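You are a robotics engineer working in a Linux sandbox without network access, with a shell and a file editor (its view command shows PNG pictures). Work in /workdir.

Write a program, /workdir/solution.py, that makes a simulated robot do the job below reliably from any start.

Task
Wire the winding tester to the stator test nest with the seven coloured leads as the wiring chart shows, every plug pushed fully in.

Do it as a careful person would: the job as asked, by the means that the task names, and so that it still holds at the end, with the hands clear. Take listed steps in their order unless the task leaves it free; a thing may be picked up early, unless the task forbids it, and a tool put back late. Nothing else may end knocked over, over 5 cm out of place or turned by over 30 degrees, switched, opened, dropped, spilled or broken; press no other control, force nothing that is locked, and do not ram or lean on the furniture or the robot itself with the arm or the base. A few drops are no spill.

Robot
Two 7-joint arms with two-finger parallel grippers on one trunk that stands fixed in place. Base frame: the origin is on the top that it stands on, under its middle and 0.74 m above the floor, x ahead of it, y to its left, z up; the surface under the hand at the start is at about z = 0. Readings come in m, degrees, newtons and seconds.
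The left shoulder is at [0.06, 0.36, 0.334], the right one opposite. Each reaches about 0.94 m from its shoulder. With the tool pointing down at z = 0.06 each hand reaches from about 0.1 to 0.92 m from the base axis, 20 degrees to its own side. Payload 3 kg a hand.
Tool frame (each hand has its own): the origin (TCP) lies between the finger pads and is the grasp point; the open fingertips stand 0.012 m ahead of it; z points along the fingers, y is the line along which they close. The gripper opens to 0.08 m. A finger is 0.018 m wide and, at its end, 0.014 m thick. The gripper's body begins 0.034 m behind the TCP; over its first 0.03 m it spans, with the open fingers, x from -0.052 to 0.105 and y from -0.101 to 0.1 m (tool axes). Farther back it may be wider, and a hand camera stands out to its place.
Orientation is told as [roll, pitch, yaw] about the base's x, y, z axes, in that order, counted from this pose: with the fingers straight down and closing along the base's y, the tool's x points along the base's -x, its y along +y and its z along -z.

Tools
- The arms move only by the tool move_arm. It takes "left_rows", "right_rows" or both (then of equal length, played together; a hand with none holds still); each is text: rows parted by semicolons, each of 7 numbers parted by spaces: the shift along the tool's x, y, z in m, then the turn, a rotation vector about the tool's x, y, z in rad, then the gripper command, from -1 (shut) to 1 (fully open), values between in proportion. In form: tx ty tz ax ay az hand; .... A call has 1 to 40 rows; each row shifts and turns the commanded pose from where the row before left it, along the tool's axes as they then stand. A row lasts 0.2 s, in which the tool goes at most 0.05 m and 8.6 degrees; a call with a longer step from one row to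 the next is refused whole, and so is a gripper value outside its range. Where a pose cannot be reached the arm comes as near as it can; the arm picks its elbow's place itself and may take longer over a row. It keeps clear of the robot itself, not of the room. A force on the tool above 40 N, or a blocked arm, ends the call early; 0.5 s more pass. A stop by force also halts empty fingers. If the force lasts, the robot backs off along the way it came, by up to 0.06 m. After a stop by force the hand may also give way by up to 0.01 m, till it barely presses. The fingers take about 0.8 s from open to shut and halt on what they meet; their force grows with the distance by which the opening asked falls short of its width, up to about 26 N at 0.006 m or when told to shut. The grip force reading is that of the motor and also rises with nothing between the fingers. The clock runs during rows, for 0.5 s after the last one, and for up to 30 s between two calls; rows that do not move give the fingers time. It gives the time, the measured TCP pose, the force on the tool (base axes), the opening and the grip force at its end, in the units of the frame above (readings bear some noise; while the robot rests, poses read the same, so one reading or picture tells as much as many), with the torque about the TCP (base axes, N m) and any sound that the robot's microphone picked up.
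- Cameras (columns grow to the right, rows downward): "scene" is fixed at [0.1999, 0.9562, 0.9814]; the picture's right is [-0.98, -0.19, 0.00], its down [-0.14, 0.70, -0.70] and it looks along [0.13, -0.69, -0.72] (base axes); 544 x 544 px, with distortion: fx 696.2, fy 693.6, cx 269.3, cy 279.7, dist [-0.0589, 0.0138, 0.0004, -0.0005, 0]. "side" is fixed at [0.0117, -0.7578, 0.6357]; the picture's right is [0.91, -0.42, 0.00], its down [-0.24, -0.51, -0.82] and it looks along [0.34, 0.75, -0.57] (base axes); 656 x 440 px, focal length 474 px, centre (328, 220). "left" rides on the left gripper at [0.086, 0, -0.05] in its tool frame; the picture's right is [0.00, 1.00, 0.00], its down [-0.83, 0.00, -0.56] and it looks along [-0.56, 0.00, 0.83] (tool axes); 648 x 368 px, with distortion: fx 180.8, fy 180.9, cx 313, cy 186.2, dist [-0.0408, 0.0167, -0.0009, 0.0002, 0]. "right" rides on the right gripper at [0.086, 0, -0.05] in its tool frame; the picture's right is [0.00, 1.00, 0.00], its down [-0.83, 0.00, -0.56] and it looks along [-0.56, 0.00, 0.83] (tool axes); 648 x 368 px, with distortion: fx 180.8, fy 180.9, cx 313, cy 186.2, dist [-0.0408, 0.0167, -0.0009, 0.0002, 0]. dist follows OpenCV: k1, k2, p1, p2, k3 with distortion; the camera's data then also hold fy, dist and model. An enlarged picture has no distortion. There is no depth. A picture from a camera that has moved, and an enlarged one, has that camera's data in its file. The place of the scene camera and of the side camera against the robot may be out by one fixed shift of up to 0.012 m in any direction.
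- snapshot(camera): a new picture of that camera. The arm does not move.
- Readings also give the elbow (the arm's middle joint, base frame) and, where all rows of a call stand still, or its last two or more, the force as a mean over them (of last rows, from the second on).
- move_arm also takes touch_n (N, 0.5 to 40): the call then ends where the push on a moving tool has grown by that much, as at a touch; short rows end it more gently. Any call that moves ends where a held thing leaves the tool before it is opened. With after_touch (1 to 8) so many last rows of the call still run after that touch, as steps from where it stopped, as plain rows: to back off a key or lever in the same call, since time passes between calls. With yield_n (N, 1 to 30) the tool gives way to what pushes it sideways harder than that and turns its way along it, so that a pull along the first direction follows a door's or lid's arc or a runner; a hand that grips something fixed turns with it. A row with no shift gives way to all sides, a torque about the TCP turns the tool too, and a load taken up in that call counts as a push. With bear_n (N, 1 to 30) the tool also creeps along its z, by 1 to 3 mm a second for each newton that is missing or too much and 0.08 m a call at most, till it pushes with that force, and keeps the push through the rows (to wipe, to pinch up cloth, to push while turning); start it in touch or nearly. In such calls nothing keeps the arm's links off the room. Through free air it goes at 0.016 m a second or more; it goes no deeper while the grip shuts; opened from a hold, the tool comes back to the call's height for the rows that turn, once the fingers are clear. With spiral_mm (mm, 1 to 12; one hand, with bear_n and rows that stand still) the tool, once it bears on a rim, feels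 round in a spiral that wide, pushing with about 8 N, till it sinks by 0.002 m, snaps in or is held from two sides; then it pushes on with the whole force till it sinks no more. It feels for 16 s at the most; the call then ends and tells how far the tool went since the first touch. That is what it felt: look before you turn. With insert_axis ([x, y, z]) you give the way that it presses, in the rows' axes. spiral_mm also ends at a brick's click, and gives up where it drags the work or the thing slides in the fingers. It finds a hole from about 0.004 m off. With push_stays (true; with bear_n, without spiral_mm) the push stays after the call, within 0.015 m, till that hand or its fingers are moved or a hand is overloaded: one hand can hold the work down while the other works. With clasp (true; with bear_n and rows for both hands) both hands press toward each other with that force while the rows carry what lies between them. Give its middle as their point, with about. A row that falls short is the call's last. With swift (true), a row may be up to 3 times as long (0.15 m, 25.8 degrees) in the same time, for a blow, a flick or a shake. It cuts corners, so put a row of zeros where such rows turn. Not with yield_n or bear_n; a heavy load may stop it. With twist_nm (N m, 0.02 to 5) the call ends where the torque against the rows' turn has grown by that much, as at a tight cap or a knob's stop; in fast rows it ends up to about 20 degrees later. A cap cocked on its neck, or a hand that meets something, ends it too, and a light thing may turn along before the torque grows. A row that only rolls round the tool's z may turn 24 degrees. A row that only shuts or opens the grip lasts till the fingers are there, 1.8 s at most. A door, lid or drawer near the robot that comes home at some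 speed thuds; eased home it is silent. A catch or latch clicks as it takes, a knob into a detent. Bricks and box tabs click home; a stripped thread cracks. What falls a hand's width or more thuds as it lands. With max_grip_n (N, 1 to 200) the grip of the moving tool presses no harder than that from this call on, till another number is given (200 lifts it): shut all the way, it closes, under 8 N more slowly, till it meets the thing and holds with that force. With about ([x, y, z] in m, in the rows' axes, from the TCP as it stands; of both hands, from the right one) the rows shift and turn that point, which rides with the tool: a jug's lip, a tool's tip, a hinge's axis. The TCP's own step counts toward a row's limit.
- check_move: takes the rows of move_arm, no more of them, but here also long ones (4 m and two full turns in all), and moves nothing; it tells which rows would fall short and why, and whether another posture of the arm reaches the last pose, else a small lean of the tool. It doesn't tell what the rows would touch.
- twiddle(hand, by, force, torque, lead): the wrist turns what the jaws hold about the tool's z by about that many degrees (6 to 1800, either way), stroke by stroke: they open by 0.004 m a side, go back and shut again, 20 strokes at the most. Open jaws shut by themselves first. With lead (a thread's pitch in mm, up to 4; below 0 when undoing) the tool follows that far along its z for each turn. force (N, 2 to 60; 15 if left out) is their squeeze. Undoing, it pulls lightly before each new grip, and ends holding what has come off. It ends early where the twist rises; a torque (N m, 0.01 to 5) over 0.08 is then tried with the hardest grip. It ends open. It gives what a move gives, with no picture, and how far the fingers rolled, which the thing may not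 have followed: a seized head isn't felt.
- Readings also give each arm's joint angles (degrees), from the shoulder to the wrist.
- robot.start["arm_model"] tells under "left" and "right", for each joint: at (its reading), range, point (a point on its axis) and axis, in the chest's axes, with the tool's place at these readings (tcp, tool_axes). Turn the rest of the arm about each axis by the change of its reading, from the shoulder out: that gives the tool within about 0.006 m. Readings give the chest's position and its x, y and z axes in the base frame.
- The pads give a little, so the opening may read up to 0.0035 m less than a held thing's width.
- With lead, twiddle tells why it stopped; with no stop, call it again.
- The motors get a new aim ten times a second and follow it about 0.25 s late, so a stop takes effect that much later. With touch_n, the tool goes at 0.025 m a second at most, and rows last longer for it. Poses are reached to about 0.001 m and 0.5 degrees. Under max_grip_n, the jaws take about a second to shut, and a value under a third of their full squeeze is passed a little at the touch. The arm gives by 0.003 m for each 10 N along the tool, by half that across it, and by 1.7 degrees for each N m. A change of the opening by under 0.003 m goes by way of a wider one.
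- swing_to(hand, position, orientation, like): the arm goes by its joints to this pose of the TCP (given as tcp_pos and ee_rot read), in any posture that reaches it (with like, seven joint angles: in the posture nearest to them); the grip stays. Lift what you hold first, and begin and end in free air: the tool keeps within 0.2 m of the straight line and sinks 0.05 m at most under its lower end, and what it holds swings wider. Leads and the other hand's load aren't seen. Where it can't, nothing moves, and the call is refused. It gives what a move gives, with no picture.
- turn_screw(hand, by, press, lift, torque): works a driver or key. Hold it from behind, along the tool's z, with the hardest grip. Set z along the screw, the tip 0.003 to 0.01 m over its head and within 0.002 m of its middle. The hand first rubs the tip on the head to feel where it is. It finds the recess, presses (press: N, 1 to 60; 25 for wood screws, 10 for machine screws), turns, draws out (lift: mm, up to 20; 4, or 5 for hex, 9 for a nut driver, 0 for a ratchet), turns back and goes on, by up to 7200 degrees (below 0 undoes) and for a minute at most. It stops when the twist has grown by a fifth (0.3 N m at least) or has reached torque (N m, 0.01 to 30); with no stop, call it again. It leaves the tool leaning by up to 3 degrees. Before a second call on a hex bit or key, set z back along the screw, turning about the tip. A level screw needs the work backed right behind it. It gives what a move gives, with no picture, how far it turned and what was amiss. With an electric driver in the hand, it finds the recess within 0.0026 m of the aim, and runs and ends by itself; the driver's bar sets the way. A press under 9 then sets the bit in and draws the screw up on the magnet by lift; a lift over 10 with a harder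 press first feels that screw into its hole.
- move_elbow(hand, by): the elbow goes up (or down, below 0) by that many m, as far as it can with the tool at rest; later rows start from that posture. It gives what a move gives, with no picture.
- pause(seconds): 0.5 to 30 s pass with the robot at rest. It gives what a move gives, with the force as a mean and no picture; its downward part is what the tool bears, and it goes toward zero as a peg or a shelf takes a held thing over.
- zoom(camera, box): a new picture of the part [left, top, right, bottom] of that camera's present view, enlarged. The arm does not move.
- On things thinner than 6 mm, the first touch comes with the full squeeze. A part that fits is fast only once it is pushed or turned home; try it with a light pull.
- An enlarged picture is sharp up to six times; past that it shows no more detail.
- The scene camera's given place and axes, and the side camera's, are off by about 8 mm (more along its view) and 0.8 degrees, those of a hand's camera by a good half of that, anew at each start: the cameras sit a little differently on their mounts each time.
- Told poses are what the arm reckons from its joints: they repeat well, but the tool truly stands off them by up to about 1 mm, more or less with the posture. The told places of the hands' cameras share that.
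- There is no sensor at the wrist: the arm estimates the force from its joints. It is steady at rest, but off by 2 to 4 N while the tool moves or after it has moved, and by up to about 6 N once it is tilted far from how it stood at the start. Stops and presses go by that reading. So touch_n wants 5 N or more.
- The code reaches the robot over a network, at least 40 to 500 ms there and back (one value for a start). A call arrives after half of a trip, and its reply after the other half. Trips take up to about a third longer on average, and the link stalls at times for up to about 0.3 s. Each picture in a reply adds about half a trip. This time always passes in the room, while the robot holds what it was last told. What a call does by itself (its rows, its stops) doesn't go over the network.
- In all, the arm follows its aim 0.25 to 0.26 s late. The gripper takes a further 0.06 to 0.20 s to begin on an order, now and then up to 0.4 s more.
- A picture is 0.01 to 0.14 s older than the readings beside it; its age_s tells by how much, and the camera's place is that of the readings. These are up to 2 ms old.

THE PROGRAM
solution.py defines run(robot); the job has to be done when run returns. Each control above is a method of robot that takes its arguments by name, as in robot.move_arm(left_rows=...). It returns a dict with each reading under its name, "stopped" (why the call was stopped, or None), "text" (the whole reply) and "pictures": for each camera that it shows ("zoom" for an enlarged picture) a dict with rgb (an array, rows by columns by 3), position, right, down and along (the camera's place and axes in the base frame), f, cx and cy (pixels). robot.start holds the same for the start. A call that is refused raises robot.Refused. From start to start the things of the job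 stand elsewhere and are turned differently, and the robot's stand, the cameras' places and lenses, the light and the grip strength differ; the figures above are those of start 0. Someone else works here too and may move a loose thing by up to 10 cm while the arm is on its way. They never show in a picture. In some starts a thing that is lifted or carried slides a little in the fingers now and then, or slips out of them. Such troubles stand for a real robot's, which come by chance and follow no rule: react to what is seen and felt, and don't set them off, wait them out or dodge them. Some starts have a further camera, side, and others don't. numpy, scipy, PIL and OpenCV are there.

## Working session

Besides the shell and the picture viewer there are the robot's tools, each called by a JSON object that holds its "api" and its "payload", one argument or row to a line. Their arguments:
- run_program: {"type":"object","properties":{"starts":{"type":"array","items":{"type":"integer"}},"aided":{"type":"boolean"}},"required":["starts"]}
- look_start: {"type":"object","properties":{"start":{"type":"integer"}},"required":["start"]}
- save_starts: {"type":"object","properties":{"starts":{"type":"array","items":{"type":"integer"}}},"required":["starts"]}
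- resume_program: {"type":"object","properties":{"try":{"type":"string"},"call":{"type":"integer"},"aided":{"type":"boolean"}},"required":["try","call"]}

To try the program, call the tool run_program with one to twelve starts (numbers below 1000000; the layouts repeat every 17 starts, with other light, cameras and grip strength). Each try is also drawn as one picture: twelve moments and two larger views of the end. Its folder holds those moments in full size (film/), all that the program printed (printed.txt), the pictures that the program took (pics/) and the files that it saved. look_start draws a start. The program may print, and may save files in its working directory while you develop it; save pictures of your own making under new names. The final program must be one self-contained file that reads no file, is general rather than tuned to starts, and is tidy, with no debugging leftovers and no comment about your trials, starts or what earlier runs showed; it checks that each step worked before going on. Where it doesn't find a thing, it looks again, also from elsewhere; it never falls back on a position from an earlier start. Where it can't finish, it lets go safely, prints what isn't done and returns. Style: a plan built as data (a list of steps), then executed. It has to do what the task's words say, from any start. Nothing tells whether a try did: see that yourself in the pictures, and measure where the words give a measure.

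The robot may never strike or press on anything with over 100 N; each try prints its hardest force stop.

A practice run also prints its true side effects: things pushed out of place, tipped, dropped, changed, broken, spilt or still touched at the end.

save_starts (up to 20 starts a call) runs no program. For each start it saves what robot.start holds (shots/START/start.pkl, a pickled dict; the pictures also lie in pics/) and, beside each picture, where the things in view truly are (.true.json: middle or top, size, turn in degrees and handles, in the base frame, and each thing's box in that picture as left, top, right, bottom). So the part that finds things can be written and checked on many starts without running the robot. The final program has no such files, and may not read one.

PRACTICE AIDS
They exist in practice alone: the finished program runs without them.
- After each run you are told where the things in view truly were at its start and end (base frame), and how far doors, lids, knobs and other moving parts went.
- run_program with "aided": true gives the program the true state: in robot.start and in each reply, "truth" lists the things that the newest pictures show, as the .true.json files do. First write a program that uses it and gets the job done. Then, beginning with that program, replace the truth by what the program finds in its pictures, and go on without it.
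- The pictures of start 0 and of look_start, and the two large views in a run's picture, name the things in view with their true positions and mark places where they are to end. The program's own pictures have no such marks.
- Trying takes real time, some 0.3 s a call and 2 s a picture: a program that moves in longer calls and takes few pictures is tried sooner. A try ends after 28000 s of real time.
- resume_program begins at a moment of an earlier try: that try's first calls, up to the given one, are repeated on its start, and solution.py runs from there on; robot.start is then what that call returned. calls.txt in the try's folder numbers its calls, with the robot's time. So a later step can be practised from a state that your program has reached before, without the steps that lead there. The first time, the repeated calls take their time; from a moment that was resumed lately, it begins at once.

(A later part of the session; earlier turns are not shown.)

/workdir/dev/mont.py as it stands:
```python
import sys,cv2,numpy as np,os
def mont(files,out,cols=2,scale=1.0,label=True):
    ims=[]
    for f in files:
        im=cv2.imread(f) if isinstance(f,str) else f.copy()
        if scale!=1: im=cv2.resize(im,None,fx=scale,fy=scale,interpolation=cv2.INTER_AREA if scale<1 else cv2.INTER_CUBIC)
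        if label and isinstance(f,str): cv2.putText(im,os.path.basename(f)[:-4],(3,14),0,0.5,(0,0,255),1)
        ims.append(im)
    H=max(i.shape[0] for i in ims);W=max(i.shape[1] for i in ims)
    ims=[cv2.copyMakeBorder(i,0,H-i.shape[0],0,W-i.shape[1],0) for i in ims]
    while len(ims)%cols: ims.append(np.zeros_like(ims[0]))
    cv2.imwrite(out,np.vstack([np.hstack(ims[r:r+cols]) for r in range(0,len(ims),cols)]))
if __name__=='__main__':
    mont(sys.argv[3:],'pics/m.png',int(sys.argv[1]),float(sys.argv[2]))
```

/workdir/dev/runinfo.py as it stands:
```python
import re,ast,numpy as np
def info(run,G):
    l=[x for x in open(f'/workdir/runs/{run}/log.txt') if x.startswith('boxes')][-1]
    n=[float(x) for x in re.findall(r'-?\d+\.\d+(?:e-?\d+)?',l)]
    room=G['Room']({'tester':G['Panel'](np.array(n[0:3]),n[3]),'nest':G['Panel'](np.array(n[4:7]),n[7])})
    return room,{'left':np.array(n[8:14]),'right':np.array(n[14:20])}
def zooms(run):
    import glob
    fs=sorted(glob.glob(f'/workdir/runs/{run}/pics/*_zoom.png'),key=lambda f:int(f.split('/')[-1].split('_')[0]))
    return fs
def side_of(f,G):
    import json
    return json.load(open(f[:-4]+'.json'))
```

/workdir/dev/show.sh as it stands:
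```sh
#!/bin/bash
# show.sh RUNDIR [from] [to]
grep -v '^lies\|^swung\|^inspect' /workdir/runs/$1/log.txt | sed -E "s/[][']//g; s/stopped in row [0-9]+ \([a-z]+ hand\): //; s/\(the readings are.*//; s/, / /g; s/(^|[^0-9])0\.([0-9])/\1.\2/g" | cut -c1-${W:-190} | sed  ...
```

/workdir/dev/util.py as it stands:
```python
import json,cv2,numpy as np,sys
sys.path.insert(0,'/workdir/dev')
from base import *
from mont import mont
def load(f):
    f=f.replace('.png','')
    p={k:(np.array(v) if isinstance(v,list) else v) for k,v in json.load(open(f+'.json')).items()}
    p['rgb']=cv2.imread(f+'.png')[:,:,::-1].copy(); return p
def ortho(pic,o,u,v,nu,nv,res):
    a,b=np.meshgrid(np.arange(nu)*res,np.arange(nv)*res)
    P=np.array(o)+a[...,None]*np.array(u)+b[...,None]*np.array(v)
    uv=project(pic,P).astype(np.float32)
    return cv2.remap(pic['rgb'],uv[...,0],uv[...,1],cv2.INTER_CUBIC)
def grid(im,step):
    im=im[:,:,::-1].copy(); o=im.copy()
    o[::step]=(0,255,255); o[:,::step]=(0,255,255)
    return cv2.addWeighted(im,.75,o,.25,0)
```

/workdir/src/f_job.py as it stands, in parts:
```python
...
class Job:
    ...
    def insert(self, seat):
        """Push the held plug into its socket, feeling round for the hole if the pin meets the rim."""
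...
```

```bash
cd /workdir; for r in 011_start13 011_start5 011_start10 011_start1 011_start6 011_start11; do echo $r; grep -c '^shift' runs/$r/log.txt; grep '^cannot' runs/$r/log.txt | cut -c1-200 | sed -E 's/[0-9]+\.[0-9]+/#/g' | sort | uniq -c | sort -rn | head -4;  grep '^TROUBLE' runs/$r/log.txt | cut -c1-140 | sort | uniq -c | sort -rn | head; done; python3 dev/mont.py 2 0.7 runs/011_start13/map_028.jpg runs/011_start13/map_049.jpg
```

```text
011_start13
178
      2 cannot right hand would fall short: row 16 (row 16: the arm would meet the other arm; short by # m and # degrees; another posture of the arm reaches t Pose([#, #, #] y-# p-# 
      2 cannot left hand would fall short: row 4 (row 4: the arm would meet the other arm; short by # m and # degrees; no clear posture reaches the last pose f Pose([#, -#, #] y-# p# 
      1 cannot right hand would fall short: row 9 (row 9: the arm would meet the other arm; short by # m and # degrees; another posture of the arm reaches the  Pose([#, #, #] y-# p-# 
      1 cannot right hand would fall short: row 4 (row 4: the arm would meet the other arm; short by # m and # degrees; another posture of the arm reaches the Pose([#, #, #] y# p# r0
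     13 TROUBLE the red lead does not come to lie where its plug can be gripped
      5 TROUBLE the left arm stopped: out of reach
      5 TROUBLE the blue lead does not come to lie where its plug can be gripped
      2 TROUBLE the right arm stopped: out of reach
      1 TROUBLE the white lead does not come to lie where its plug can be gripped
011_start5
373
      4 cannot left hand would fall short: row 6, 7 (row 6: the arm would meet the other arm; short by # m and # degrees; another posture of the arm reaches th Pose([#, -#, #] y# p#
      3 cannot left hand would fall short: row 3 (row 3: the arm would meet the other arm; short by # m and # degrees; another posture of the arm reaches the l Pose([#, -#, #] y-# p#
      1 cannot left hand would fall short: row 6 (row 6: the arm would meet the other arm; short by # m and # degrees; another posture of the arm reaches the l Pose([#, -#, #] y-# p0.
      1 cannot left hand would fall short: row 5, 6, 7 (row 5: the arm would meet the other arm; short by # m and # degrees; another posture of the arm reaches Pose([#, -#, #] y# p# 
     17 TROUBLE the orange lead does not come to lie where its plug can be gripped
     13 TROUBLE the white lead does not come to lie where its plug can be gripped
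      7 TROUBLE the left arm stopped: out of reach
      7 TROUBLE the black lead is not in view
      7 TROUBLE the black lead does not come to lie where its plug can be gripped
      3 TROUBLE the green lead does not come to lie where its plug can be gripped
      2 TROUBLE the fingers missed the black lead
      1 TROUBLE the right arm stopped: out of reach
      1 TROUBLE the green lead is out of the hand's reach
      1 TROUBLE the fingers came down on something
011_start10
68
     65 cannot right hand would fall short: row 1 (row 1: the arm would meet the other arm; short by # m and # degrees; another posture of the arm reaches the  Pose([#, #, #] y# p# r0.
     17 cannot right hand would fall short: row 1 (row 1: the arm would meet the other arm; short by # m and # degrees; another posture of the arm reaches the  Pose([#, #, #] y# p# r0
     14 cannot right hand would fall short: row 1 (row 1: the arm would meet the other arm; short by # m and # degrees; another posture of the arm reaches the  Pose([#, #, #] y# p# r#
      4 cannot right hand would fall short: row 2 (row 2: the arm would meet the other arm; short by # m and # degrees; another posture of the arm reaches the  Pose([#, #, #] y# p# r0.
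     27 TROUBLE the right arm stopped: out of reach
      2 TROUBLE the right arm stopped: stopped in row 6 (right hand): the force on the tool changed by as much as was asked; the commanded pose now 
      2 TROUBLE the red lead does not come to lie where its plug can be gripped
      2 TROUBLE neither hand can get at the blue lead
      1 TROUBLE there is no place for the white lead
      1 TROUBLE the right arm stopped: stopped in row 5 (right hand): the force on the tool changed by as much as was asked; the commanded pose now 
      1 TROUBLE the right arm stopped: stopped in row 12 (right hand): the force on the tool changed by as much as was asked; the commanded pose now
      1 TROUBLE the right arm stopped: stopped (right hand): the force on the tool passed its limit at 50 N (the readings are from after the stop); 
      1 TROUBLE the right arm stopped: stopped (right hand): the arm was blocked; the commanded pose is now the measured one
      1 TROUBLE the fingers missed the blue lead
011_start1
9
011_start6
20
      4 TROUBLE the fingers came down on something
      1 TROUBLE the fingers missed the blue lead
011_start11
21
      1 cannot left hand would fall short: row 3 (row 3: the arm would meet the other arm; short by # m and # degrees; another posture of the arm reaches the l Pose([#, -#, #] y-# p-16
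      2 TROUBLE the fingers missed the yellow lead
      1 TROUBLE the white lead does not come to lie where its plug can be gripped
      1 TROUBLE the left arm stopped: stopped in row 1 (left hand): the held thing left the tool; the commanded pose is now the measured one
      1 TROUBLE the left arm stopped: out of reach
```

View /workdir/pics/m.png

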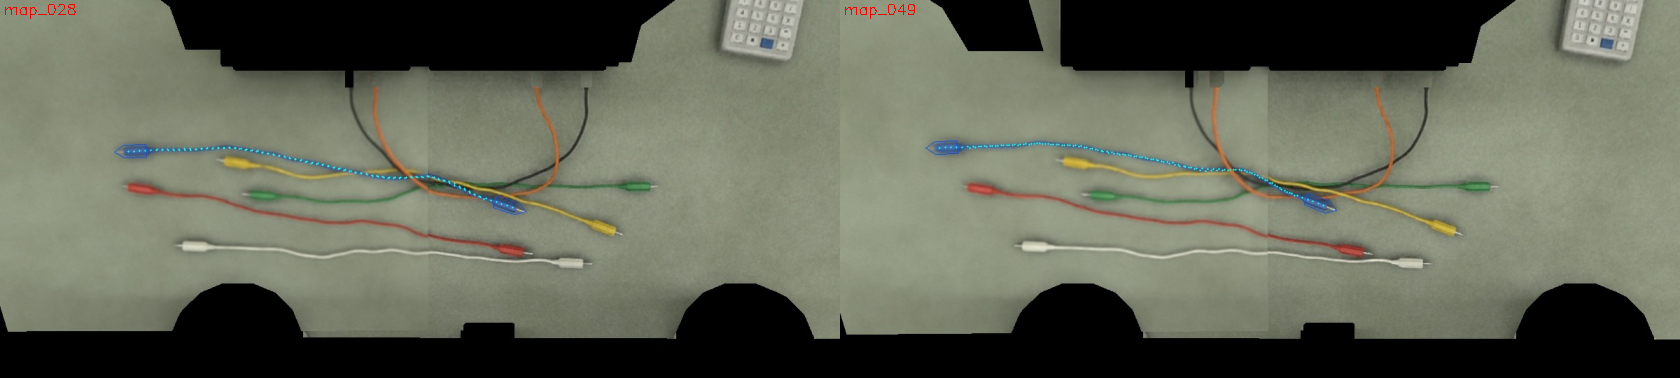

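```bash
cd /workdir; for r in runs/010_start* runs/011_start*; do f=$(ls -tr $r/pics/* | head -1); echo $r $(stat -c %y $r/log.txt | cut -c12-19) $(stat -c %y $f | cut -c12-19) $(wc -l < $r/calls.txt) $(ls $r/pics | wc -l); done; ls runs/011_start1 | head -5; ls runs/011_start1/pics | sed -E 's/^[0-9]+_//' | sort | uniq -c; cut -d' ' -f2-4 runs/011_start1/calls.txt | head -5; awk '{print $3}' runs/011_start1/calls.txt | sort | uniq -c | sort -rn | head; df -h /workdir | tail -1
```

```text
runs/010_start0 00:00:00 4 12
runs/010_start1 00:00:00 4 12
runs/010_start2 00:00:00 4 12
runs/010_start3 00:00:00 4 12
runs/010_start4 00:00:00 4 12
runs/010_start5 00:00:00 4 12
runs/010_start6 00:00:00 4 12
runs/010_start7 00:00:00 4 12
runs/010_start8 00:00:00 4 12
runs/011_start1 15:50:30 00:00:00 604 286
runs/011_start10 16:59:19 00:00:00 1952 812
runs/011_start11 16:06:08 00:00:00 884 408
runs/011_start13 18:36:08 00:00:00 4367 1968
runs/011_start5 21:39:36 00:00:00 8645 3916
runs/011_start6 16:03:25 00:00:00 829 388
calls.txt
close_003.jpg
close_004.jpg
close_006.jpg
close_007.jpg
      1 left.json
      1 left.png
      1 right.json
      1 right.png
      1 scene.json
      1 scene.png
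      1 side.json
      1 side.png
    139 zoom.json
    139 zoom.png
2.3 s move_arm
2.6 s zoom
4.7 s move_arm
6.2 s swing_to
6.5 s zoom
    604 s
/dev/vda        252G  3.1G   79G   4% /stat: cannot statx 'runs/010_start0/log.txt': No such file or directory
stat: cannot statx 'runs/010_start1/log.txt': No such file or directory
stat: cannot statx 'runs/010_start2/log.txt': No such file or directory
stat: cannot statx 'runs/010_start3/log.txt': No such file or directory
stat: cannot statx 'runs/010_start4/log.txt': No such file or directory
stat: cannot statx 'runs/010_start5/log.txt': No such file or directory
stat: cannot statx 'runs/010_start6/log.txt': No such file or directory
stat: cannot statx 'runs/010_start7/log.txt': No such file or directory
stat: cannot statx 'runs/010_start8/log.txt': No such file or directory
```

```bash
cd /workdir; dev/show.sh 011_start10 1 2000 | grep -v '^held\|^release\|^hover\|^push\|^grip\|^shed\|^cable\|^cannot\|^rows' | cut -c1-170 | awk '{k=$1" "$2; if (k!=p || $1!="TROUBLE") print; p=k}' | sed -n 1,110p
```

```text
boxes {tester: Panel(.4477 .2403 .0445 y-.08) nest: Panel(.4476 -.0397 .0445 y.03)} {left: -.0014 .0031 .0047 -.0023 -.0003 .0049 right: .0043 .0012 -.0085 .0049 -.0012 -
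order black blue orange yellow green red white map_001.jpg
== spread black 60.8 Plug(.4492 .4923 y86.2 s.99) Plug(.4192 -.0769 y-94.6 s.85) 2 map_002.jpg
shift left Pose(.4451 .4305 .0132 y266.2 p.0 r.0) .062 180 0 True
lay .309 .3357 .2603 .0 -283.8 Pose(.2112 -.2466 .51 y-103.8 p.0 r.0) Pose(.3261 .2215 .088 y-103.8 p.0 r.0) Pose(.3209 .2001 .026 y-103.8 p.0 r.0)
== spread blue 101.8 Plug(.393 .3391 y89.8 s1.00) Plug(.3956 -.2322 y-80.7 s.99) 2 map_005.jpg
shift left Pose(.3933 -.2184 .0132 y-80.7 p.0 r.0) .014 0 0 True
lay .078 .3354 -.2997 .0 -80.8 Pose(.252 .2156 .558 y-80.8 p-.3 r.0) Pose(.3332 -.2859 .088 y-80.8 p-.3 r.0) Pose(.3332 -.2859 .026 y-80.8 p-.3 r.0)
== spread orange 142.4 Plug(.3646 .4451 y89.0 s1.00) Plug(.369 -.1266 y-89.8 s.99) 2 map_008.jpg
shift left Pose(.3644 .4311 .0132 y89.0 p.0 r.0) .014 0 0 False
lay .062 .3598 .5003 .0 88.9 Pose(.3595 .4863 .088 y88.9 p.1 r.0) Pose(.3595 .4863 .026 y88.9 p.1 r.0)
== spread orange 173.4 Plug(.3699 -.0696 y-87.9 s.99) Plug(.3593 .5024 y88.2 s.99) 1 map_011.jpg
shift left Pose(.3668 -.0078 .0132 y-29.9 p.0 r.0) .062 0 52 False
lay .074 .1676 .0004 .0 -119.9 Pose(.1875 .0351 .088 y-119.9 p.0 r.0) Pose(.1985 .0542 .026 y-119.9 p.0 r.0)
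== spread yellow 203.8 Plug(.3005 -.2457 y-95.7 s1.00) Plug(.3288 .3259 y86.3 s.99) 1 map_014.jpg
shift right Pose(.3274 .3039 .0152 y86.3 p-16.0 r.0) .022 0 0 False
lay .067 .2037 .3004 .0 116.4 Pose(.2135 .2807 .088 y116.4 p-15.9 r.0) Pose(.2135 .2807 .026 y116.4 p-15.9 r.0)
== black 235.9 Plug(.1653 -.28 y-113.1 s.98) 66 Plug(.3357 .2585 y64.1 s.97) 66 map_017.jpg
gaps tester {black: -.3}
== black 271.3 Plug(.1809 -.2424 y-112.2 s.99) 66 map_019.jpg
gaps nest {black: .5}
== blue 317.4 Plug(.2137 .2481 y106.3 s.99) 66 Plug(.3393 -.3091 y-80.2 s.99) 66 map_021.jpg
gaps nest {blue: .2}
== blue 354.4 Plug(.1947 .2713 y108.2 s1.00) 66 map_023.jpg
shift right Pose(.2599 .137 .0132 y120.2 p.0 r.0) .15 0 0 False
lay .028 .1626 .2293 .0 119.7 Pose(.1824 .1945 .1421 y119.7 p.0 r.0) Pose(.2369 .099 .026 y119.7 p.0 r.0)
== blue 393.1 Plug(.4147 .0043 y105.2 s.55) 37 map_026.jpg
TROUBLE neither hand can get at the blue lead
== blue 398.7  map_027.jpg
TROUBLE the blue lead is not in view
== blue 402.8 Plug(.5435 -.2338 y-56.5 s.74) 40 map_028.jpg
TROUBLE neither hand can get at the blue lead
== blue 407.9 Plug(.4396 -.0544 y76.5 s.77) 49 map_029.jpg
shift left Pose(.3613 -.156 .0152 y-6.5 p-16.0 r.0) .158 0 28 False
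TROUBLE the blue lead is no longer there
== blue 423.3 Plug(.4301 -.0686 y60.1 s.95) 49 map_032.jpg
shift left Pose(.34 -.1849 .0132 y-15.9 p.0 r.0) .15 0 -28 False
TROUBLE the fingers missed the blue lead
== blue 448.8 Plug(.3905 -.0248 y74.6 s.63) 66 map_035.jpg
shift left Pose(.3321 -.1689 .0132 y-7.4 p.0 r.0) .158 0 -28 False
lay .077 .3354 -.2997 .0 -87.7 Pose(.3338 -.2597 .173 y-87.7 p.0 r.0) Pose(.3291 -.1418 .026 y-87.7 p.0 r.0)
== blue 489.4 Plug(.3926 -.2859 y-60.8 s.98) 47 map_038.jpg
gaps tester {blue: -.2 black: 1.7}
press black tester .0019
gaps tester {blue: -.5 black: 1.2}
press black tester .0017
gaps tester {blue: -.1 black: 1.7}
press black tester .0018
gaps tester {blue: -.2 black: 1.4}
TROUBLE the black plug does not go fully into socket E
== orange 588.8 Plug(.27 -.1011 y-160.5 s.99) 66 Plug(.3762 .3684 y99.9 s.99) 48 map_040.jpg
shift left Pose(.3285 -.0805 .0132 y-160.5 p.0 r.0) .062 0 0 False
lay .036 .1675 -.0596 .0 -150.5 Pose(.2024 -.0399 .088 y-150.5 p.0 r.0) Pose(.2215 -.0291 .026 y-150.5 p.0 r.0)
== orange 624.9 Plug(.1623 -.0595 y-152.4 s.99) 66 Plug(.3764 .3682 y100.0 s.99) 66 map_043.jpg
gaps nest {blue: 1.5 black: 1.2 orange: 1.0}
== orange 666.6 Plug(.3829 .37 y79.6 s.99) 66 map_045.jpg
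shift right Pose(.2964 .0818 .0132 y95.6 p.0 r.0) .302 0 28 False
lay .24 .3829 .37 .0 77.591 Pose(.3236 .1003 .0506 y77.6 p.0 r.0) Pose(.3181 .0751 .026 y77.6 p.0 r.0)
== orange 695.6 Plug(.3937 .3624 y80.3 s.99) 66 map_048.jpg
shift right Pose(.2934 .0752 .0132 y78.3 p.0 r.0) .31 0 0 False
lay .25 .3937 .3624 .0 73.773 Pose(.3116 .0803 .0837 y73.8 p.0 r.0) Pose(.3071 .0648 .026 y73.8 p.0 r.0)
TROUBLE the right arm stopped: stopped (right hand): the force on the tool passed its limit at 50 N 
== orange 726.4 Plug(.4019 .3795 y74.4 s.99) 66 map_051.jpg
shift right Pose(.3607 .2353 .0152 y13.4 p-16.0 r.0) .15 0 -52 False
lay .157 .188 .1963 .0 103.0 Pose(.197 .1573 .1375 y103.0 p.0 r.0) Pose(.2217 .0501 .026 y103.0 p.0 r.0)
== orange 765.7 Plug(.2005 .0766 y-104.4 s1.00) 63 map_054.jpg
spiral -.001 .0001 .0025 it sank and bears again or is held from two sides; the commanded pose is now the measured one snap 0129 -.0001 .0018 chest position: -.0002 -.0 .
gaps tester {black: -.2 orange: -.6}
== yellow 820.2 Plug(.2039 .3115 y113.3 s1.00) 66 Plug(.304 -.2439 y-94.1 s1.00) 66 map_056.jpg
gaps nest {yellow: .5 blue: 2.3}
press blue nest .0018
gaps nest {yellow: .4 blue: .3}
== yellow 871.4 Plug(.1905 .3117 y110.2 s.99) 40 map_058.jpg
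shift right Pose(.2127 .2539 .0132 y171.2 p.0 r.0) .062 0 52 False
lay .035 .1677 .2604 .0 121.4 Pose(.1885 .2263 .088 y121.4 p.0 r.0) Pose(.2 .2075 .026 y121.4 p.0 r.0)
== yellow 905.1 Plug(.1567 .2376 y166.9 s.97) 48 map_061.jpg
gaps tester {yellow: -.2 blue: None}
== green 951.7 Plug(.2414 .3036 y88.3 s.99) 66 Plug(.2509 -.2637 y-93.0 s.98) 66 map_063.jpg
gaps nest {yellow: .5 blue: .5 orange: .8 green: .4}
== green 988.7 Plug(.2605 .3621 y84.5 s.99) 66 map_065.jpg
shift right Pose(.2545 .3004 .0152 y133.5 p-16.0 r.0) .062 0 52 False
lay .041 .2157 .2604 .0 93.7 Pose(.2183 .2205 .088 y93.7 p.0 r.0) Pose(.2197 .1985 .026 y93.7 p.0 r.0)
== green 1023.9 Plug(.2293 .2542 y75.9 s.99) 66 map_068.jpg
shift right Pose(.2142 .194 .0132 y75.9 p.0 r.0) .062 0 0 False
short Pose(.1957 .1861 .2248 y72.5 p.8 r.1) Pose(.19 .2001 .135 y75.9 p.0 r.0) -44.5 -21.5 117.7 120.9 24.4 52.2 -13.3
TROUBLE the right arm stopped: out of reach
== green 1038.0 Plug(.2293 .2543 y76.1 s1.00) 66 map_069.jpg
shift right Pose(.2143 .1942 .0132 y76.1 p.0 r.0) .062 0 0 False
short Pose(.1949 .1901 .2222 y73.9 p.7 r-.1) Pose(.1901 .2002 .135 y76.1 p.0 r.0) -44.5 -22.8 117.8 120.3 25.5 52.2 -15.2
TROUBLE the right arm stopped: out of reach
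== green 1051.0 Plug(.2291 .2544 y76.0 s.99) 66 map_070.jpg
shift right Pose(.2258 .2408 .0132 y104.0 p.0 r.0) .014 0 28 False
short Pose(.212 .2251 .2268 y96.2 p1.8 r.4) Pose(.2015 .2468 .135 y104.0 p.0 r.0) 20.6 32.2 61.5 109.9 -32.9 59.9 .7
TROUBLE the right arm stopped: out of reach
== green 1064.3 Plug(.2291 .2545 y76.3 s.99) 66 map_071.jpg
shift right Pose(.2145 .1943 .0132 y70.3 p.0 r.0) .062 0 0 False
short Pose(.2039 .1799 .2279 y64.6 p1.6 r-.2) Pose(.1909 .2027 .135 y70.3 p.0 r.0) 11.9 23.2 66.5 120.9 -26.2 54.1 28.6
TROUBLE the right arm stopped: out of reach
== green 1076.7 Plug(.2287 .2554 y76.8 s.98) 66 map_072.jpg
shift right Pose(.2255 .2417 .0132 y104.8 p.0 r.0) .014 0 28 False
short Pose(.2091 .2346 .2229 y100.1 p.9 r.4) Pose(.2012 .2474 .135 y104.8 p.0 r.0) 23.9 31.9 58.3 109.0 -31.9 58.3 -3.6
TROUBLE the right arm stopped: out of reach
== green 1092.4 Plug(.2294 .2549 y75.7 s.98) 66 map_073.jpg
shift right Pose(.2133 .195 .0152 y69.7 p-16.0 r.0) .062 0 0 False
short Pose(.1938 .1961 .2221 y67.5 p-14.9 r-.2) Pose(.1898 .2037 .135 y69.7 p-16.0 r.0) -27.3 -31.0 103.6 128.8 47.3 36.7 -22.3
TROUBLE the right arm stopped: out of reach
== red 1106.8 Plug(.2893 -.16 y-71.4 s1.00) 66 Plug(.1725 .3915 y93.0 s1.00) 66 map_074.jpg
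gaps nest {red: .1 yellow: .2 blue: .3}
== red 1145.0 Plug(.1782 .4162 y86.5 s1.00) 66 map_076.jpg
shift right Pose(.1803 .1811 .0132 y165.5 p.0 r.0) .238 0 52 False
```

```bash
cd /workdir; R=runs/011_start10; python3 dev/mont.py 2 0.7 $R/map_017.jpg $R/map_023.jpg $R/map_026.jpg $R/map_038.jpg $R/map_040.jpg $R/map_045.jpg $R/map_051.jpg $R/map_058.jpg; dev/show.sh 011_start10 1 2000 | grep -n -A14 '^== blue 354' | cut -c1-200; grep -n 'TROUBLE the right arm stopped: stopped' $R/log.txt | cut -c1-120
```

```text
56:== blue 354.4 Plug(.1947 .2713 y108.2 s1.00) 66 map_023.jpg
57-shift right Pose(.2599 .137 .0132 y120.2 p.0 r.0) .15 0 0 False
58-cable -.001 .0065 .6737
59-cable grip .0031 -.0002 .0005 -.0006
60-lay .028 .1626 .2293 .0 119.7 Pose(.1824 .1945 .1421 y119.7 p.0 r.0) Pose(.2369 .099 .026 y119.7 p.0 r.0)
61-shed 0 .0 .0046
62-== blue 393.1 Plug(.4147 .0043 y105.2 s.55) 37 map_026.jpg
63-TROUBLE neither hand can get at the blue lead
64-== blue 398.7  map_027.jpg
65-TROUBLE the blue lead is not in view
66-== blue 402.8 Plug(.5435 -.2338 y-56.5 s.74) 40 map_028.jpg
67-TROUBLE neither hand can get at the blue lead
68-== blue 407.9 Plug(.4396 -.0544 y76.5 s.77) 49 map_029.jpg
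69-shift left Pose(.3613 -.156 .0152 y-6.5 p-16.0 r.0) .158 0 28 False
70-cable .001 .0305 .2364
212:TROUBLE the right arm stopped: stopped (right hand): the force on the tool passed its limit at 50 N (the readings ar
600:TROUBLE the right arm stopped: stopped in row 6 (right hand): the force on the tool changed by as much as was asked;
612:TROUBLE the right arm stopped: stopped in row 6 (right hand): the force on the tool changed by as much as was asked;
622:TROUBLE the right arm stopped: stopped in row 12 (right hand): the force on the tool changed by as much as was asked
642:TROUBLE the right arm stopped: stopped in row 5 (right hand): the force on the tool changed by as much as was asked;
678:TROUBLE the right arm stopped: stopped (right hand): the arm was blocked; the commanded pose is now the measured one
```

View /workdir/pics/m.png

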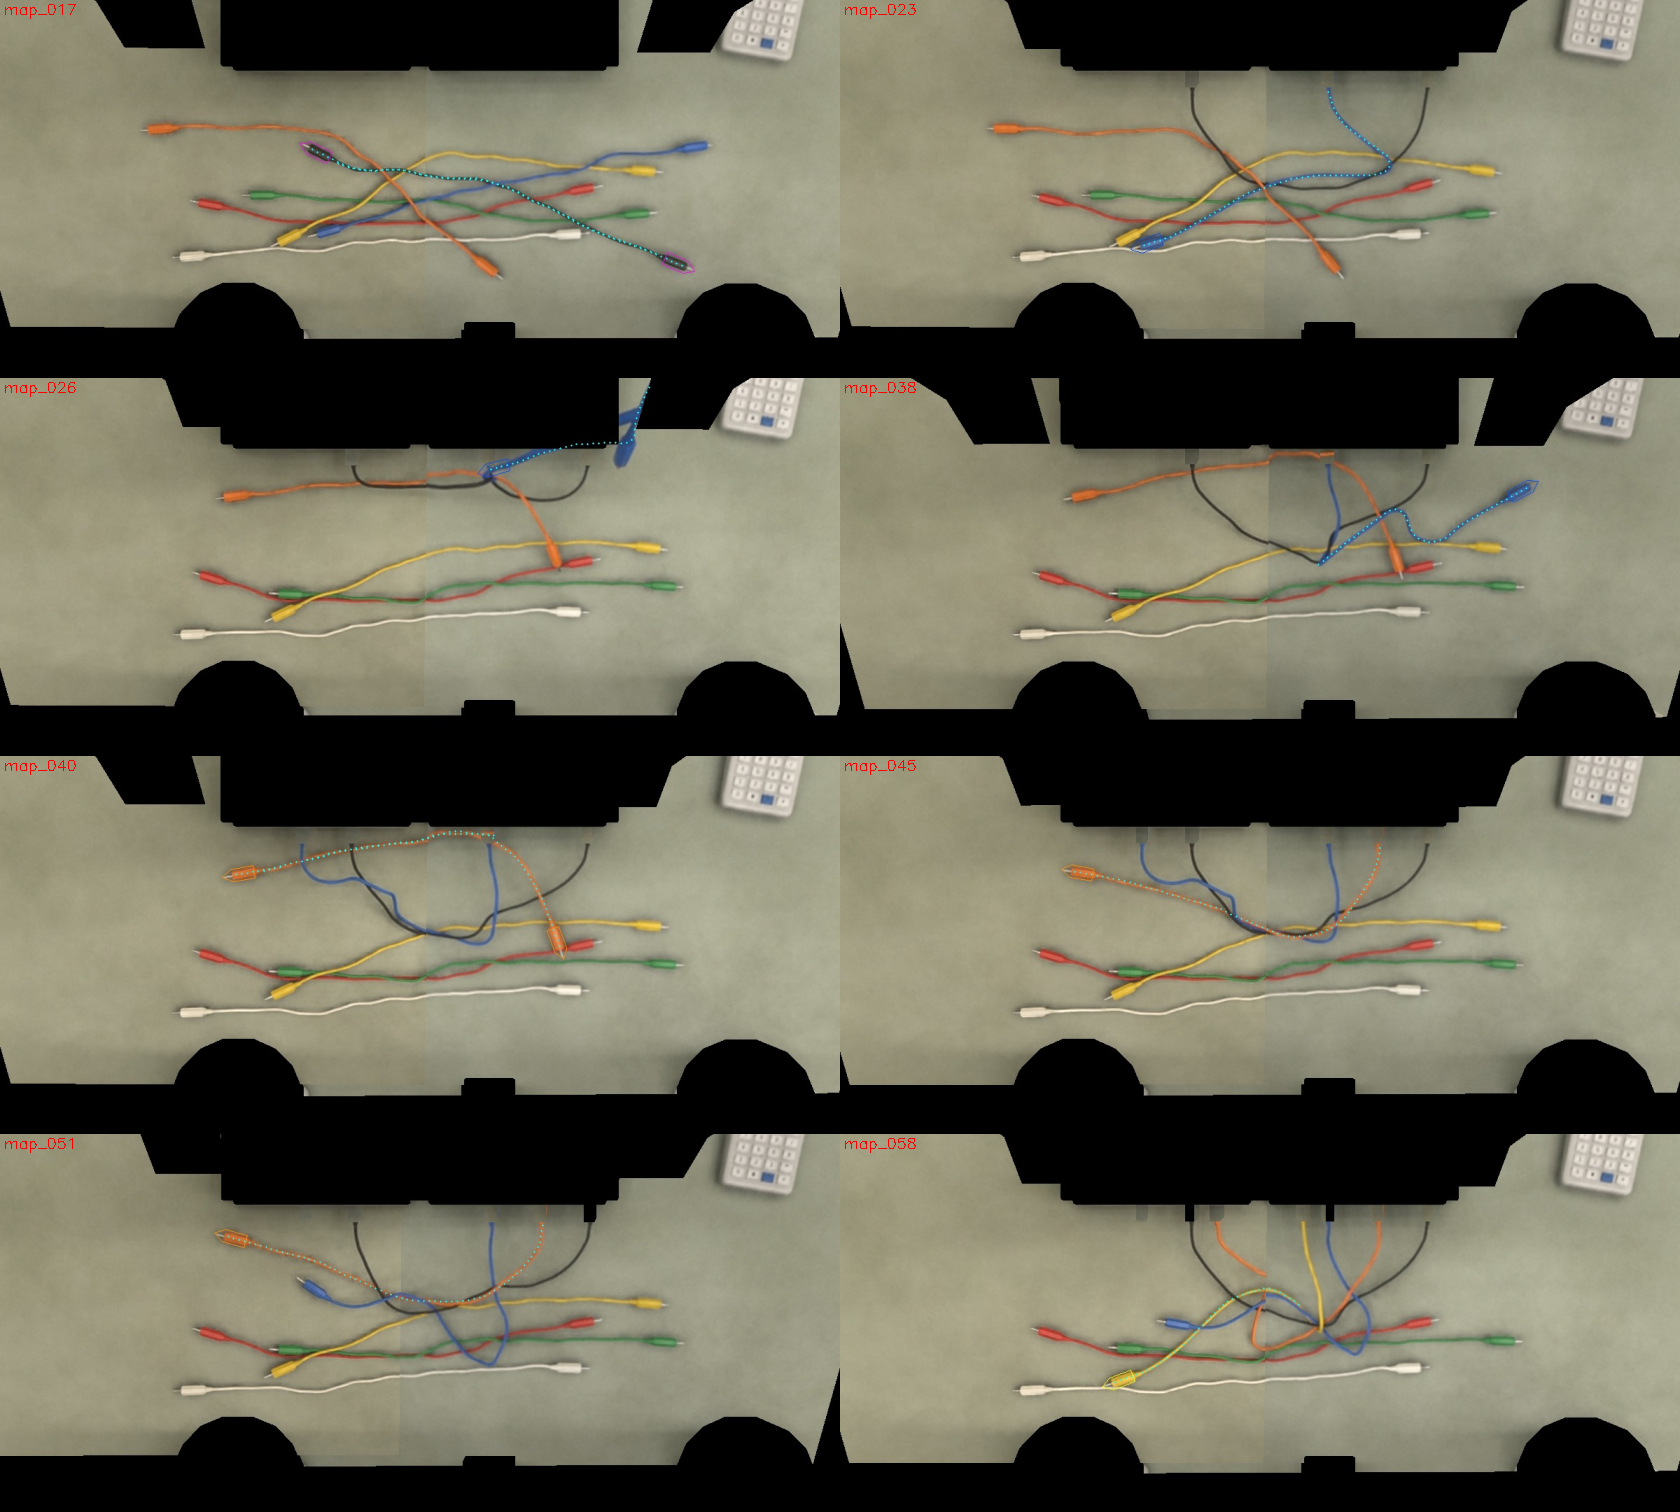

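```bash
cd /workdir; cat > dev/looks.py <<'E'
import sys,ast; sys.path.insert(0,'/workdir/dev')
import runinfo
run=sys.argv[1]; fs=runinfo.zooms(run); ls=[ast.literal_eval(l) for l in open(f'/workdir/runs/{run}/looks.txt')]
for f,l in zip(fs,ls):
    if len(sys.argv)<3 or l[0] in sys.argv[2:]: print(f.replace('/workdir/',''),*l)
E
python3 dev/looks.py 011_start10 | sed -n 48,72p | cut -c1-150; cat runs/011_start10/printed.txt | tail -20 | cut -c1-300
```

```text
runs/011_start10/pics/205_zoom.png plug_in right [0.4033, 0.2078, 0.0564] -0.4 -16.0 0.1 0.0123 [0.4033, 0.2078, 0.0564]
runs/011_start10/pics/212_zoom.png gaps right [0.4578, 0.2085, 0.1901] -0.2 11.7 0.0 0.0193 [0.4176, 0.2083, 0.0445]
runs/011_start10/pics/215_zoom.png overlook right [0.3297, -0.1097, 0.3091] -0.1 20.1 -0.1 0.0193 [0.2847, -0.1097, 0.0]
runs/011_start10/pics/217_zoom.png overlook left [0.3298, 0.31, 0.3101] 0.1 20.0 0.1 0.0563 [0.2848, 0.31, 0.0]
runs/011_start10/pics/223_zoom.png close_look left [0.1887, -0.2204, 0.1167] -112.3 -16.2 -0.1 0.0252 [0.1869, -0.2275, 0.0065]
runs/011_start10/pics/232_zoom.png plug_in left [0.4022, -0.1351, 0.0563] 0.0 -16.1 0.2 0.0118 [0.4022, -0.1351, 0.0563]
runs/011_start10/pics/238_zoom.png gaps left [0.458, -0.135, 0.1896] 0.0 12.2 0.2 0.0188 [0.4176, -0.1357, 0.0445]
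runs/011_start10/pics/242_zoom.png overlook left [0.3295, 0.3102, 0.3101] 0.0 19.9 0.0 0.0188 [0.2845, 0.3102, 0.0]
runs/011_start10/pics/244_zoom.png overlook right [0.3296, -0.1101, 0.31] -0.3 19.8 -0.2 0.0193 [0.2846, -0.1101, 0.0]
runs/011_start10/pics/249_zoom.png close_look left [0.3343, -0.2858, 0.1149] -80.1 -15.9 -0.3 0.0246 [0.3365, -0.2933, 0.0065]
runs/011_start10/pics/258_zoom.png plug_in left [0.4024, -0.0083, 0.0567] -0.2 -16.0 0.0 0.0115 [0.4024, -0.0083, 0.0567]
runs/011_start10/pics/264_zoom.png gaps left [0.4573, -0.0085, 0.1901] -0.0 12.2 0.2 0.0185 [0.4175, -0.0077, 0.0445]
runs/011_start10/pics/268_zoom.png overlook left [0.3292, 0.3105, 0.3096] -0.2 19.8 -0.3 0.0185 [0.2842, 0.3105, 0.0]
runs/011_start10/pics/270_zoom.png overlook right [0.3295, -0.1094, 0.3097] -0.1 20.0 -0.3 0.0193 [0.2845, -0.1094, 0.0]
runs/011_start10/pics/275_zoom.png close_look right [0.2381, 0.1247, 0.1358] 120.4 -0.3 -0.1 0.0154 [0.2599, 0.137, 0.0]
runs/011_start10/pics/277_zoom.png close_look right [0.2825, 0.1495, 0.1355] 120.3 0.1 0.2 0.0154 [0.2599, 0.137, 0.0]
runs/011_start10/pics/288_zoom.png shed right [0.2383, 0.0979, 0.1296] 119.6 0.3 0.1 0.056 [0.2383, 0.0979, 0.1296]
runs/011_start10/pics/291_zoom.png overlook right [0.3299, -0.1094, 0.3096] -0.3 19.8 -0.1 0.056 [0.2849, -0.1094, 0.0]
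runs/011_start10/pics/293_zoom.png overlook left [0.3293, 0.3103, 0.3097] -0.1 20.0 0.0 0.0185 [0.2843, 0.3103, 0.0]
runs/011_start10/pics/297_zoom.png overlook right [0.3238, -0.1201, 0.302] -0.1 19.8 -0.1 0.056 [0.2788, -0.1201, 0.0]
runs/011_start10/pics/300_zoom.png overlook left [0.3247, 0.3005, 0.302] -0.1 19.9 0.0 0.0185 [0.2797, 0.3005, 0.0]
runs/011_start10/pics/304_zoom.png overlook right [0.3064, -0.1582, 0.3183] -0.1 19.8 0.0 0.056 [0.2614, -0.1582, 0.0]
runs/011_start10/pics/306_zoom.png overlook left [0.3068, 0.2612, 0.3193] -0.1 19.8 0.0 0.0185 [0.2618, 0.2612, 0.0]
runs/011_start10/pics/310_zoom.png overlook right [0.3556, -0.0862, 0.3138] 0.0 20.2 -0.1 0.056 [0.3106, -0.0862, 0.0]
runs/011_start10/pics/312_zoom.png overlook left [0.3555, 0.3341, 0.3138] -0.1 20.0 -0.2 0.0185 [0.3105, 0.3341, 0.0]
All seven leads are in, every plug fully.
```

```bash
cd /workdir; P=runs/011_start10/pics; python3 dev/mont.py 2 0.9 $P/275_zoom.png $P/288_zoom.png $P/291_zoom.png $P/293_zoom.png; sed -n 277,292p runs/011_start10/calls.txt | cut -c1-220
```

```text
277 414.1 s check_move
278 417.7 s move_arm
279 417.8 s zoom
280 418.8 s move_arm
281 418.9 s zoom
282 419.7 s move_arm
283 420.8 s move_arm
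284 423.3 s swing_to
285 423.3 s zoom
286 425.8 s swing_to
287 425.8 s zoom
288 427.4 s move_arm
289 430.4 s move_arm
290 430.4 s check_move
291 433.9 s move_arm
292 434.0 s zoom
```

View /workdir/pics/m.png

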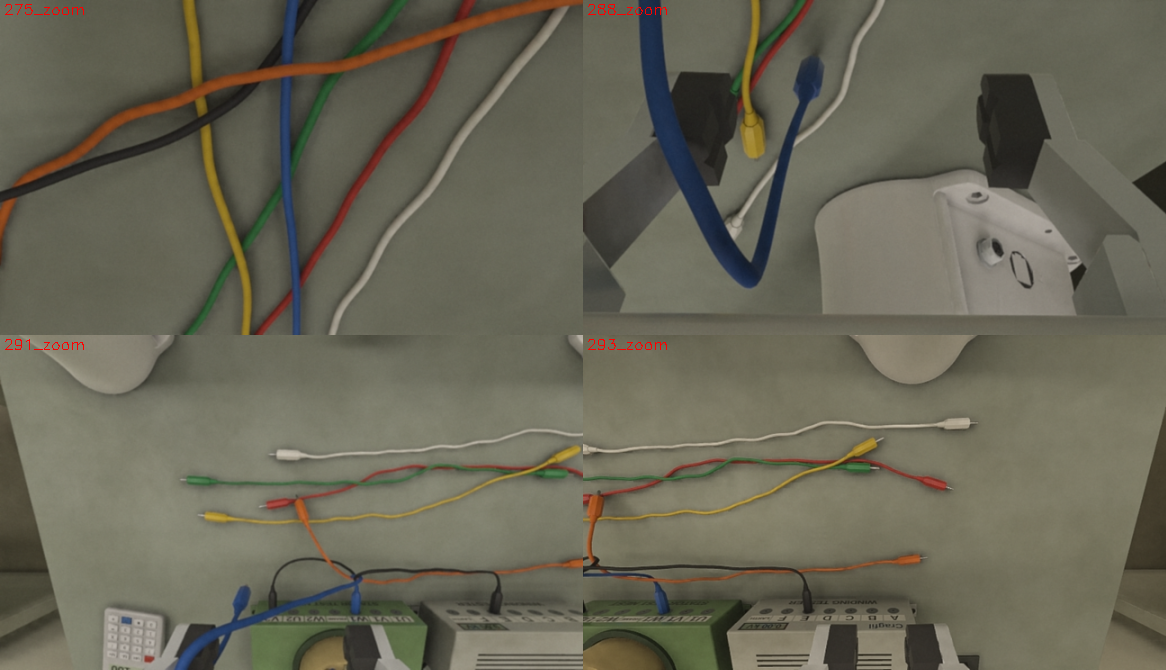

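```bash
cd /workdir; dev/show.sh 011_start5 1 4000 | grep '^boxes\|^order\|^gaps\|^TROUBLE\|^release\|^== spread' | cut -c1-130 | uniq | head -70; python3 dev/looks.py 011_start5 plug_in | cut -d' ' -f3-
```

```text
boxes {tester: Panel(.4482 -.0609 .0455 y-.27) nest: Panel(.4472 -.3408 .0455 y-.10)} {left: .0007 .0012 -.0026 -.0033 -.0036 .001
order green orange yellow blue black white red map_001.jpg
== spread green 53.6 Plug(.3447 -.5995 y-97.1 s.99) Plug(.4144 -.0323 y87.7 s.99) 1 map_002.jpg
== spread orange 96.8 Plug(.4062 -.3931 y-76.3 s.99) Plug(.3566 .1736 y83.3 s.99) 1 map_005.jpg
== spread yellow 143.2 Plug(.2879 .1793 y103.8 s1.00) Plug(.4331 -.3752 y-70.3 s.95) 1 map_008.jpg
== spread blue 187.0 Plug(.277 .0813 y112.3 s.99) Plug(.3669 -.4798 y-83.8 s.99) 1 map_011.jpg
== spread blue 218.9 Plug(.2974 .0263 y101.1 s1.00) Plug(.3489 -.5422 y-88.3 s.99) 2 map_014.jpg
== spread blue 263.8 Plug(.3262 -.0781 y89.0 s.99) Plug(.3633 -.63 y-62.6 s.98) 1 map_017.jpg
== spread black 294.9 Plug(.21 .1216 y101.3 s.99) Plug(.3124 -.4392 y-71.7 s.89) 1 map_020.jpg
== spread black 338.9 Plug(.2314 .2017 y96.5 s1.00) Plug(.3518 -.354 y-78.7 s.95) 1 map_023.jpg
release .4273 -.1568 .0578 None None .0186
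gaps tester {green: -.4}
TROUBLE the green lead is out of the hands reach
TROUBLE the green lead does not come to lie where its plug can be gripped
release .4221 -.3405 .059 None None .019
TROUBLE the left arm stopped: out of reach
TROUBLE the fingers came down on something
release .4242 -.1248 .0578 None None .0188
gaps tester {orange: 1.9 green: -.5}
release .4262 -.1244 .0542 None None .0188
gaps tester {orange: -.4 green: -.5}
TROUBLE the orange lead does not come to lie where its plug can be gripped
release .4272 .0038 .0579 None None .0186
gaps tester {yellow: .1}
release .4264 -.277 .058 None None .0188
gaps nest {yellow: -.8 green: -1.2}
release .4278 -.0294 .057 None None .0188
gaps tester {yellow: -.4 blue: -.1}
TROUBLE the blue lead does not come to lie where its plug can be gripped
release .4229 -.3086 .0572 None None .0188
gaps nest {yellow: -1.5 blue: 1.8 green: 5.7}
release .4309 -.3101 .0544 None None .0188
gaps nest {yellow: -1.1 blue: -1.1 green: 5.8}
release .4256 -.3404 .0544 None None .0186
gaps nest {yellow: -.8 blue: -1.0 green: -.7}
release .4271 -.0919 .0574 None None .0186
gaps tester {blue: -.2 black: -.4 orange: -.5 green: -.1}
TROUBLE the fingers missed the black lead
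TROUBLE the black lead does not come to lie where its plug can be gripped
release .4265 -.0604 .0567 None None .0186
TROUBLE the right arm stopped: out of reach
TROUBLE the white lead does not come to lie where its plug can be gripped
TROUBLE the left arm stopped: out of reach
TROUBLE the white lead does not come to lie where its plug can be gripped
release .4284 .0345 .0577 None None .0186
gaps tester {red: .8 yellow: .8 blue: .9}
release .4283 -.2448 .0571 None None .0186
gaps nest {red: -1.2 yellow: -.8 blue: -.9}
gaps tester {red: -.1 yellow: .1 blue: .1 white: -.1}
gaps tester {white: -.3 black: -.2 orange: -.2 green: -.1}
gaps nest {red: -1.2 yellow: -1.1 blue: -1.0 green: -.6}
gaps nest {green: -1.0}
TROUBLE the orange lead does not come to lie where its plug can be gripped
TROUBLE the black lead does not come to lie where its plug can be gripped
TROUBLE the black lead is not in view
TROUBLE the left arm stopped: out of reach
TROUBLE the white lead does not come to lie where its plug can be gripped
gaps tester {red: .6 yellow: .3 blue: .4 white: .2}
gaps tester {white: -.4 black: None orange: -.4 green: -.5}
gaps nest {red: -1.0 yellow: -.8 blue: -.8 green: -.4}
gaps nest {green: -.4}
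TROUBLE the orange lead does not come to lie where its plug can be gripped
TROUBLE the black lead is not in view
TROUBLE the white lead does not come to lie where its plug can be gripped
gaps tester {red: .4 yellow: .2 blue: .4 white: .3}
gaps tester {white: -.1 orange: .1 green: .1}
gaps nest {red: -1.2 yellow: -1.1 blue: -1.1 green: -.8}
gaps nest {green: -.9}
left [0.4026, -0.1571, 0.0574] 0.3 -16.1 0.1 0.0118 [0.4026, -0.1571, 0.0574]
left [0.4019, -0.3409, 0.0581] -0.1 -16.1 0.1 0.012 [0.4019, -0.3409, 0.0581]
left [0.4024, -0.1242, 0.0577] 0.1 -15.8 -0.3 0.012 [0.4024, -0.1242, 0.0577]
right [0.4025, 0.0021, 0.0583] -0.5 -15.8 0.0 0.0118 [0.4025, 0.0021, 0.0583]
left [0.4016, -0.2767, 0.0582] 0.0 -15.8 0.0 0.0118 [0.4016, -0.2767, 0.0582]
right [0.4026, -0.0289, 0.057] -0.6 -16.1 0.1 0.012 [0.4026, -0.0289, 0.057]
left [0.4015, -0.3091, 0.0579] 0.2 -15.9 0.1 0.012 [0.4015, -0.3091, 0.0579]
right [0.4027, -0.0918, 0.0569] -0.1 -16.1 0.0 0.0118 [0.4027, -0.0918, 0.0569]
right [0.4025, -0.0606, 0.0575] -0.6 -15.8 0.0 0.0118 [0.4025, -0.0606, 0.0575]
right [0.4035, 0.0352, 0.0574] -0.7 -16.3 -0.3 0.0118 [0.4035, 0.0352, 0.0574]
left [0.402, -0.2443, 0.0573] -0.1 -15.9 -0.1 0.0116 [0.402, -0.2443, 0.0573]
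```

```bash
cd /workdir; cat dev/off.py; python3 - <<'E'
import pickle,numpy as np
s=pickle.load(open('shots/5/start.pkl','rb'))
m=s['arm_model']['right']
print(m.keys() if isinstance(m,dict) else type(m))
for k,v in m.items():
    if isinstance(v,list) and isinstance(v[0],dict):
        for j in v: print(j)
    else: print(k,v)
print(s['chest position'], s['chest axes'])
E
ls shots; ls dev
```

```text
import sys,glob,time,json,pickle; sys.path.insert(0,'/workdir/dev')
from util import load,mont
for _f in sorted(glob.glob('/workdir/src/*.py')): exec(compile(open(_f).read(),_f,'exec'))
np.set_printoptions(precision=4,suppress=True,linewidth=200)
def toolof(p):
    cam=np.array([p['right'],p['down'],p['along']]).T
    M=np.array([[0,1,0],[-0.8266,0,-0.5629],[-0.5629,0,0.8266]]).T
    R=cam@M.T; r,pi,y=Rotation.from_matrix(R@TOOL_DOWN).as_euler('xyz',degrees=True)
    return Pose(p['position']-R@[0.086,0,-0.05],y,pi,r)
def view(f,mount=np.zeros(6),opening=0.08):
    p=load(f); return View(p,mount,toolof(p),opening)
BGR={'red':(0,0,255),'yellow':(0,255,255),'blue':(255,80,0),'white':(255,255,255),'black':(255,0,255),'orange':(0,140,255),'green':(0,255,0)}
def draw(m,plugs,traces=(),classes=False,k=1):
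    im=np.clip(m.rgb[:,:,::-1]*1.3,0,255).astype(np.uint8).copy()
    if classes:
        im=np.full_like(im,60)*m.seen[...,None].astype(np.uint8)
        for c,s in m.shares.items(): im=(im*(1-s[...,None])+s[...,None]*np.array(BGR[c])).astype(np.uint8)
    if k!=1: im=cv2.resize(im,None,fx=k,fy=k)
    px=lambda p: tuple(int(round(x)) for x in (((p[:2]-m.low)/m.step+.5)*k-.5)[::-1])
    for t in traces:
        for p in t: cv2.circle(im,px(p),1,(255,255,0),-1)
    for p in plugs:
        l=heading(p.yaw+90)*0.009
        cv2.polylines(im,[np.array([px(p.face+l),px(p.point(0.014)),px(p.face-l),px(p.point(-0.032)-l),px(p.point(-0.032)+l)])],True,BGR[p.colour],1)
    return im[::-1,::-1].copy()
dict_keys(['at', 'range', 'point', 'axis', 'slides', 'tcp', 'tool_axes'])
at [-23.28, -31.59, 1.19, 153.12, 0.72, 58.45, -22.65]
range [[-164.0, 164.0], [-99.0, 99.0], [-164.0, 164.0], [6.0, 174.0], [-164.0, 164.0], [-33.0, 179.0], [-209.0, 119.0]]
point [[0.06, -0.36, 0.0], [0.06, -0.36, 0.0], [-0.0921, -0.2946, 0.2692], [-0.0269, -0.3208, 0.3124], [0.3154, -0.4625, 0.1819], [0.3154, -0.4625, 0.1819], [0.3967, -0.4964, 0.075]]
axis [[0.0, 0.0, 1.0], [0.3952, 0.9186, 0.0], [-0.4812, 0.207, 0.8518], [0.3789, 0.9254, -0.0108], [0.7866, -0.3282, -0.5229], [0.385, 0.9229, -0.0001], [0.0003, -0.0002, -1.0]]
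slides [False, False, False, False, False, False, False]
tcp [0.3967, -0.4964, -0.025]
tool_axes [[-1.0, -0.0001, -0.0003], [-0.0001, 1.0, -0.0002], [0.0003, -0.0002, -1.0]]
[0.0001, 0.0, 0.334] [[1.0, 0.0, 0.0], [0.0, 1.0, 0.0], [0.0, 0.0, 1.0]]
0
1
10
11
12
13
14
15
16
2
3
4
5
6
7
8
9
base.py
build.sh
dbg.py
exp.py
exp2.py
fake.py
held.py
looks.py
mont.py
off.py
runinfo.py
show.sh
util.py
```

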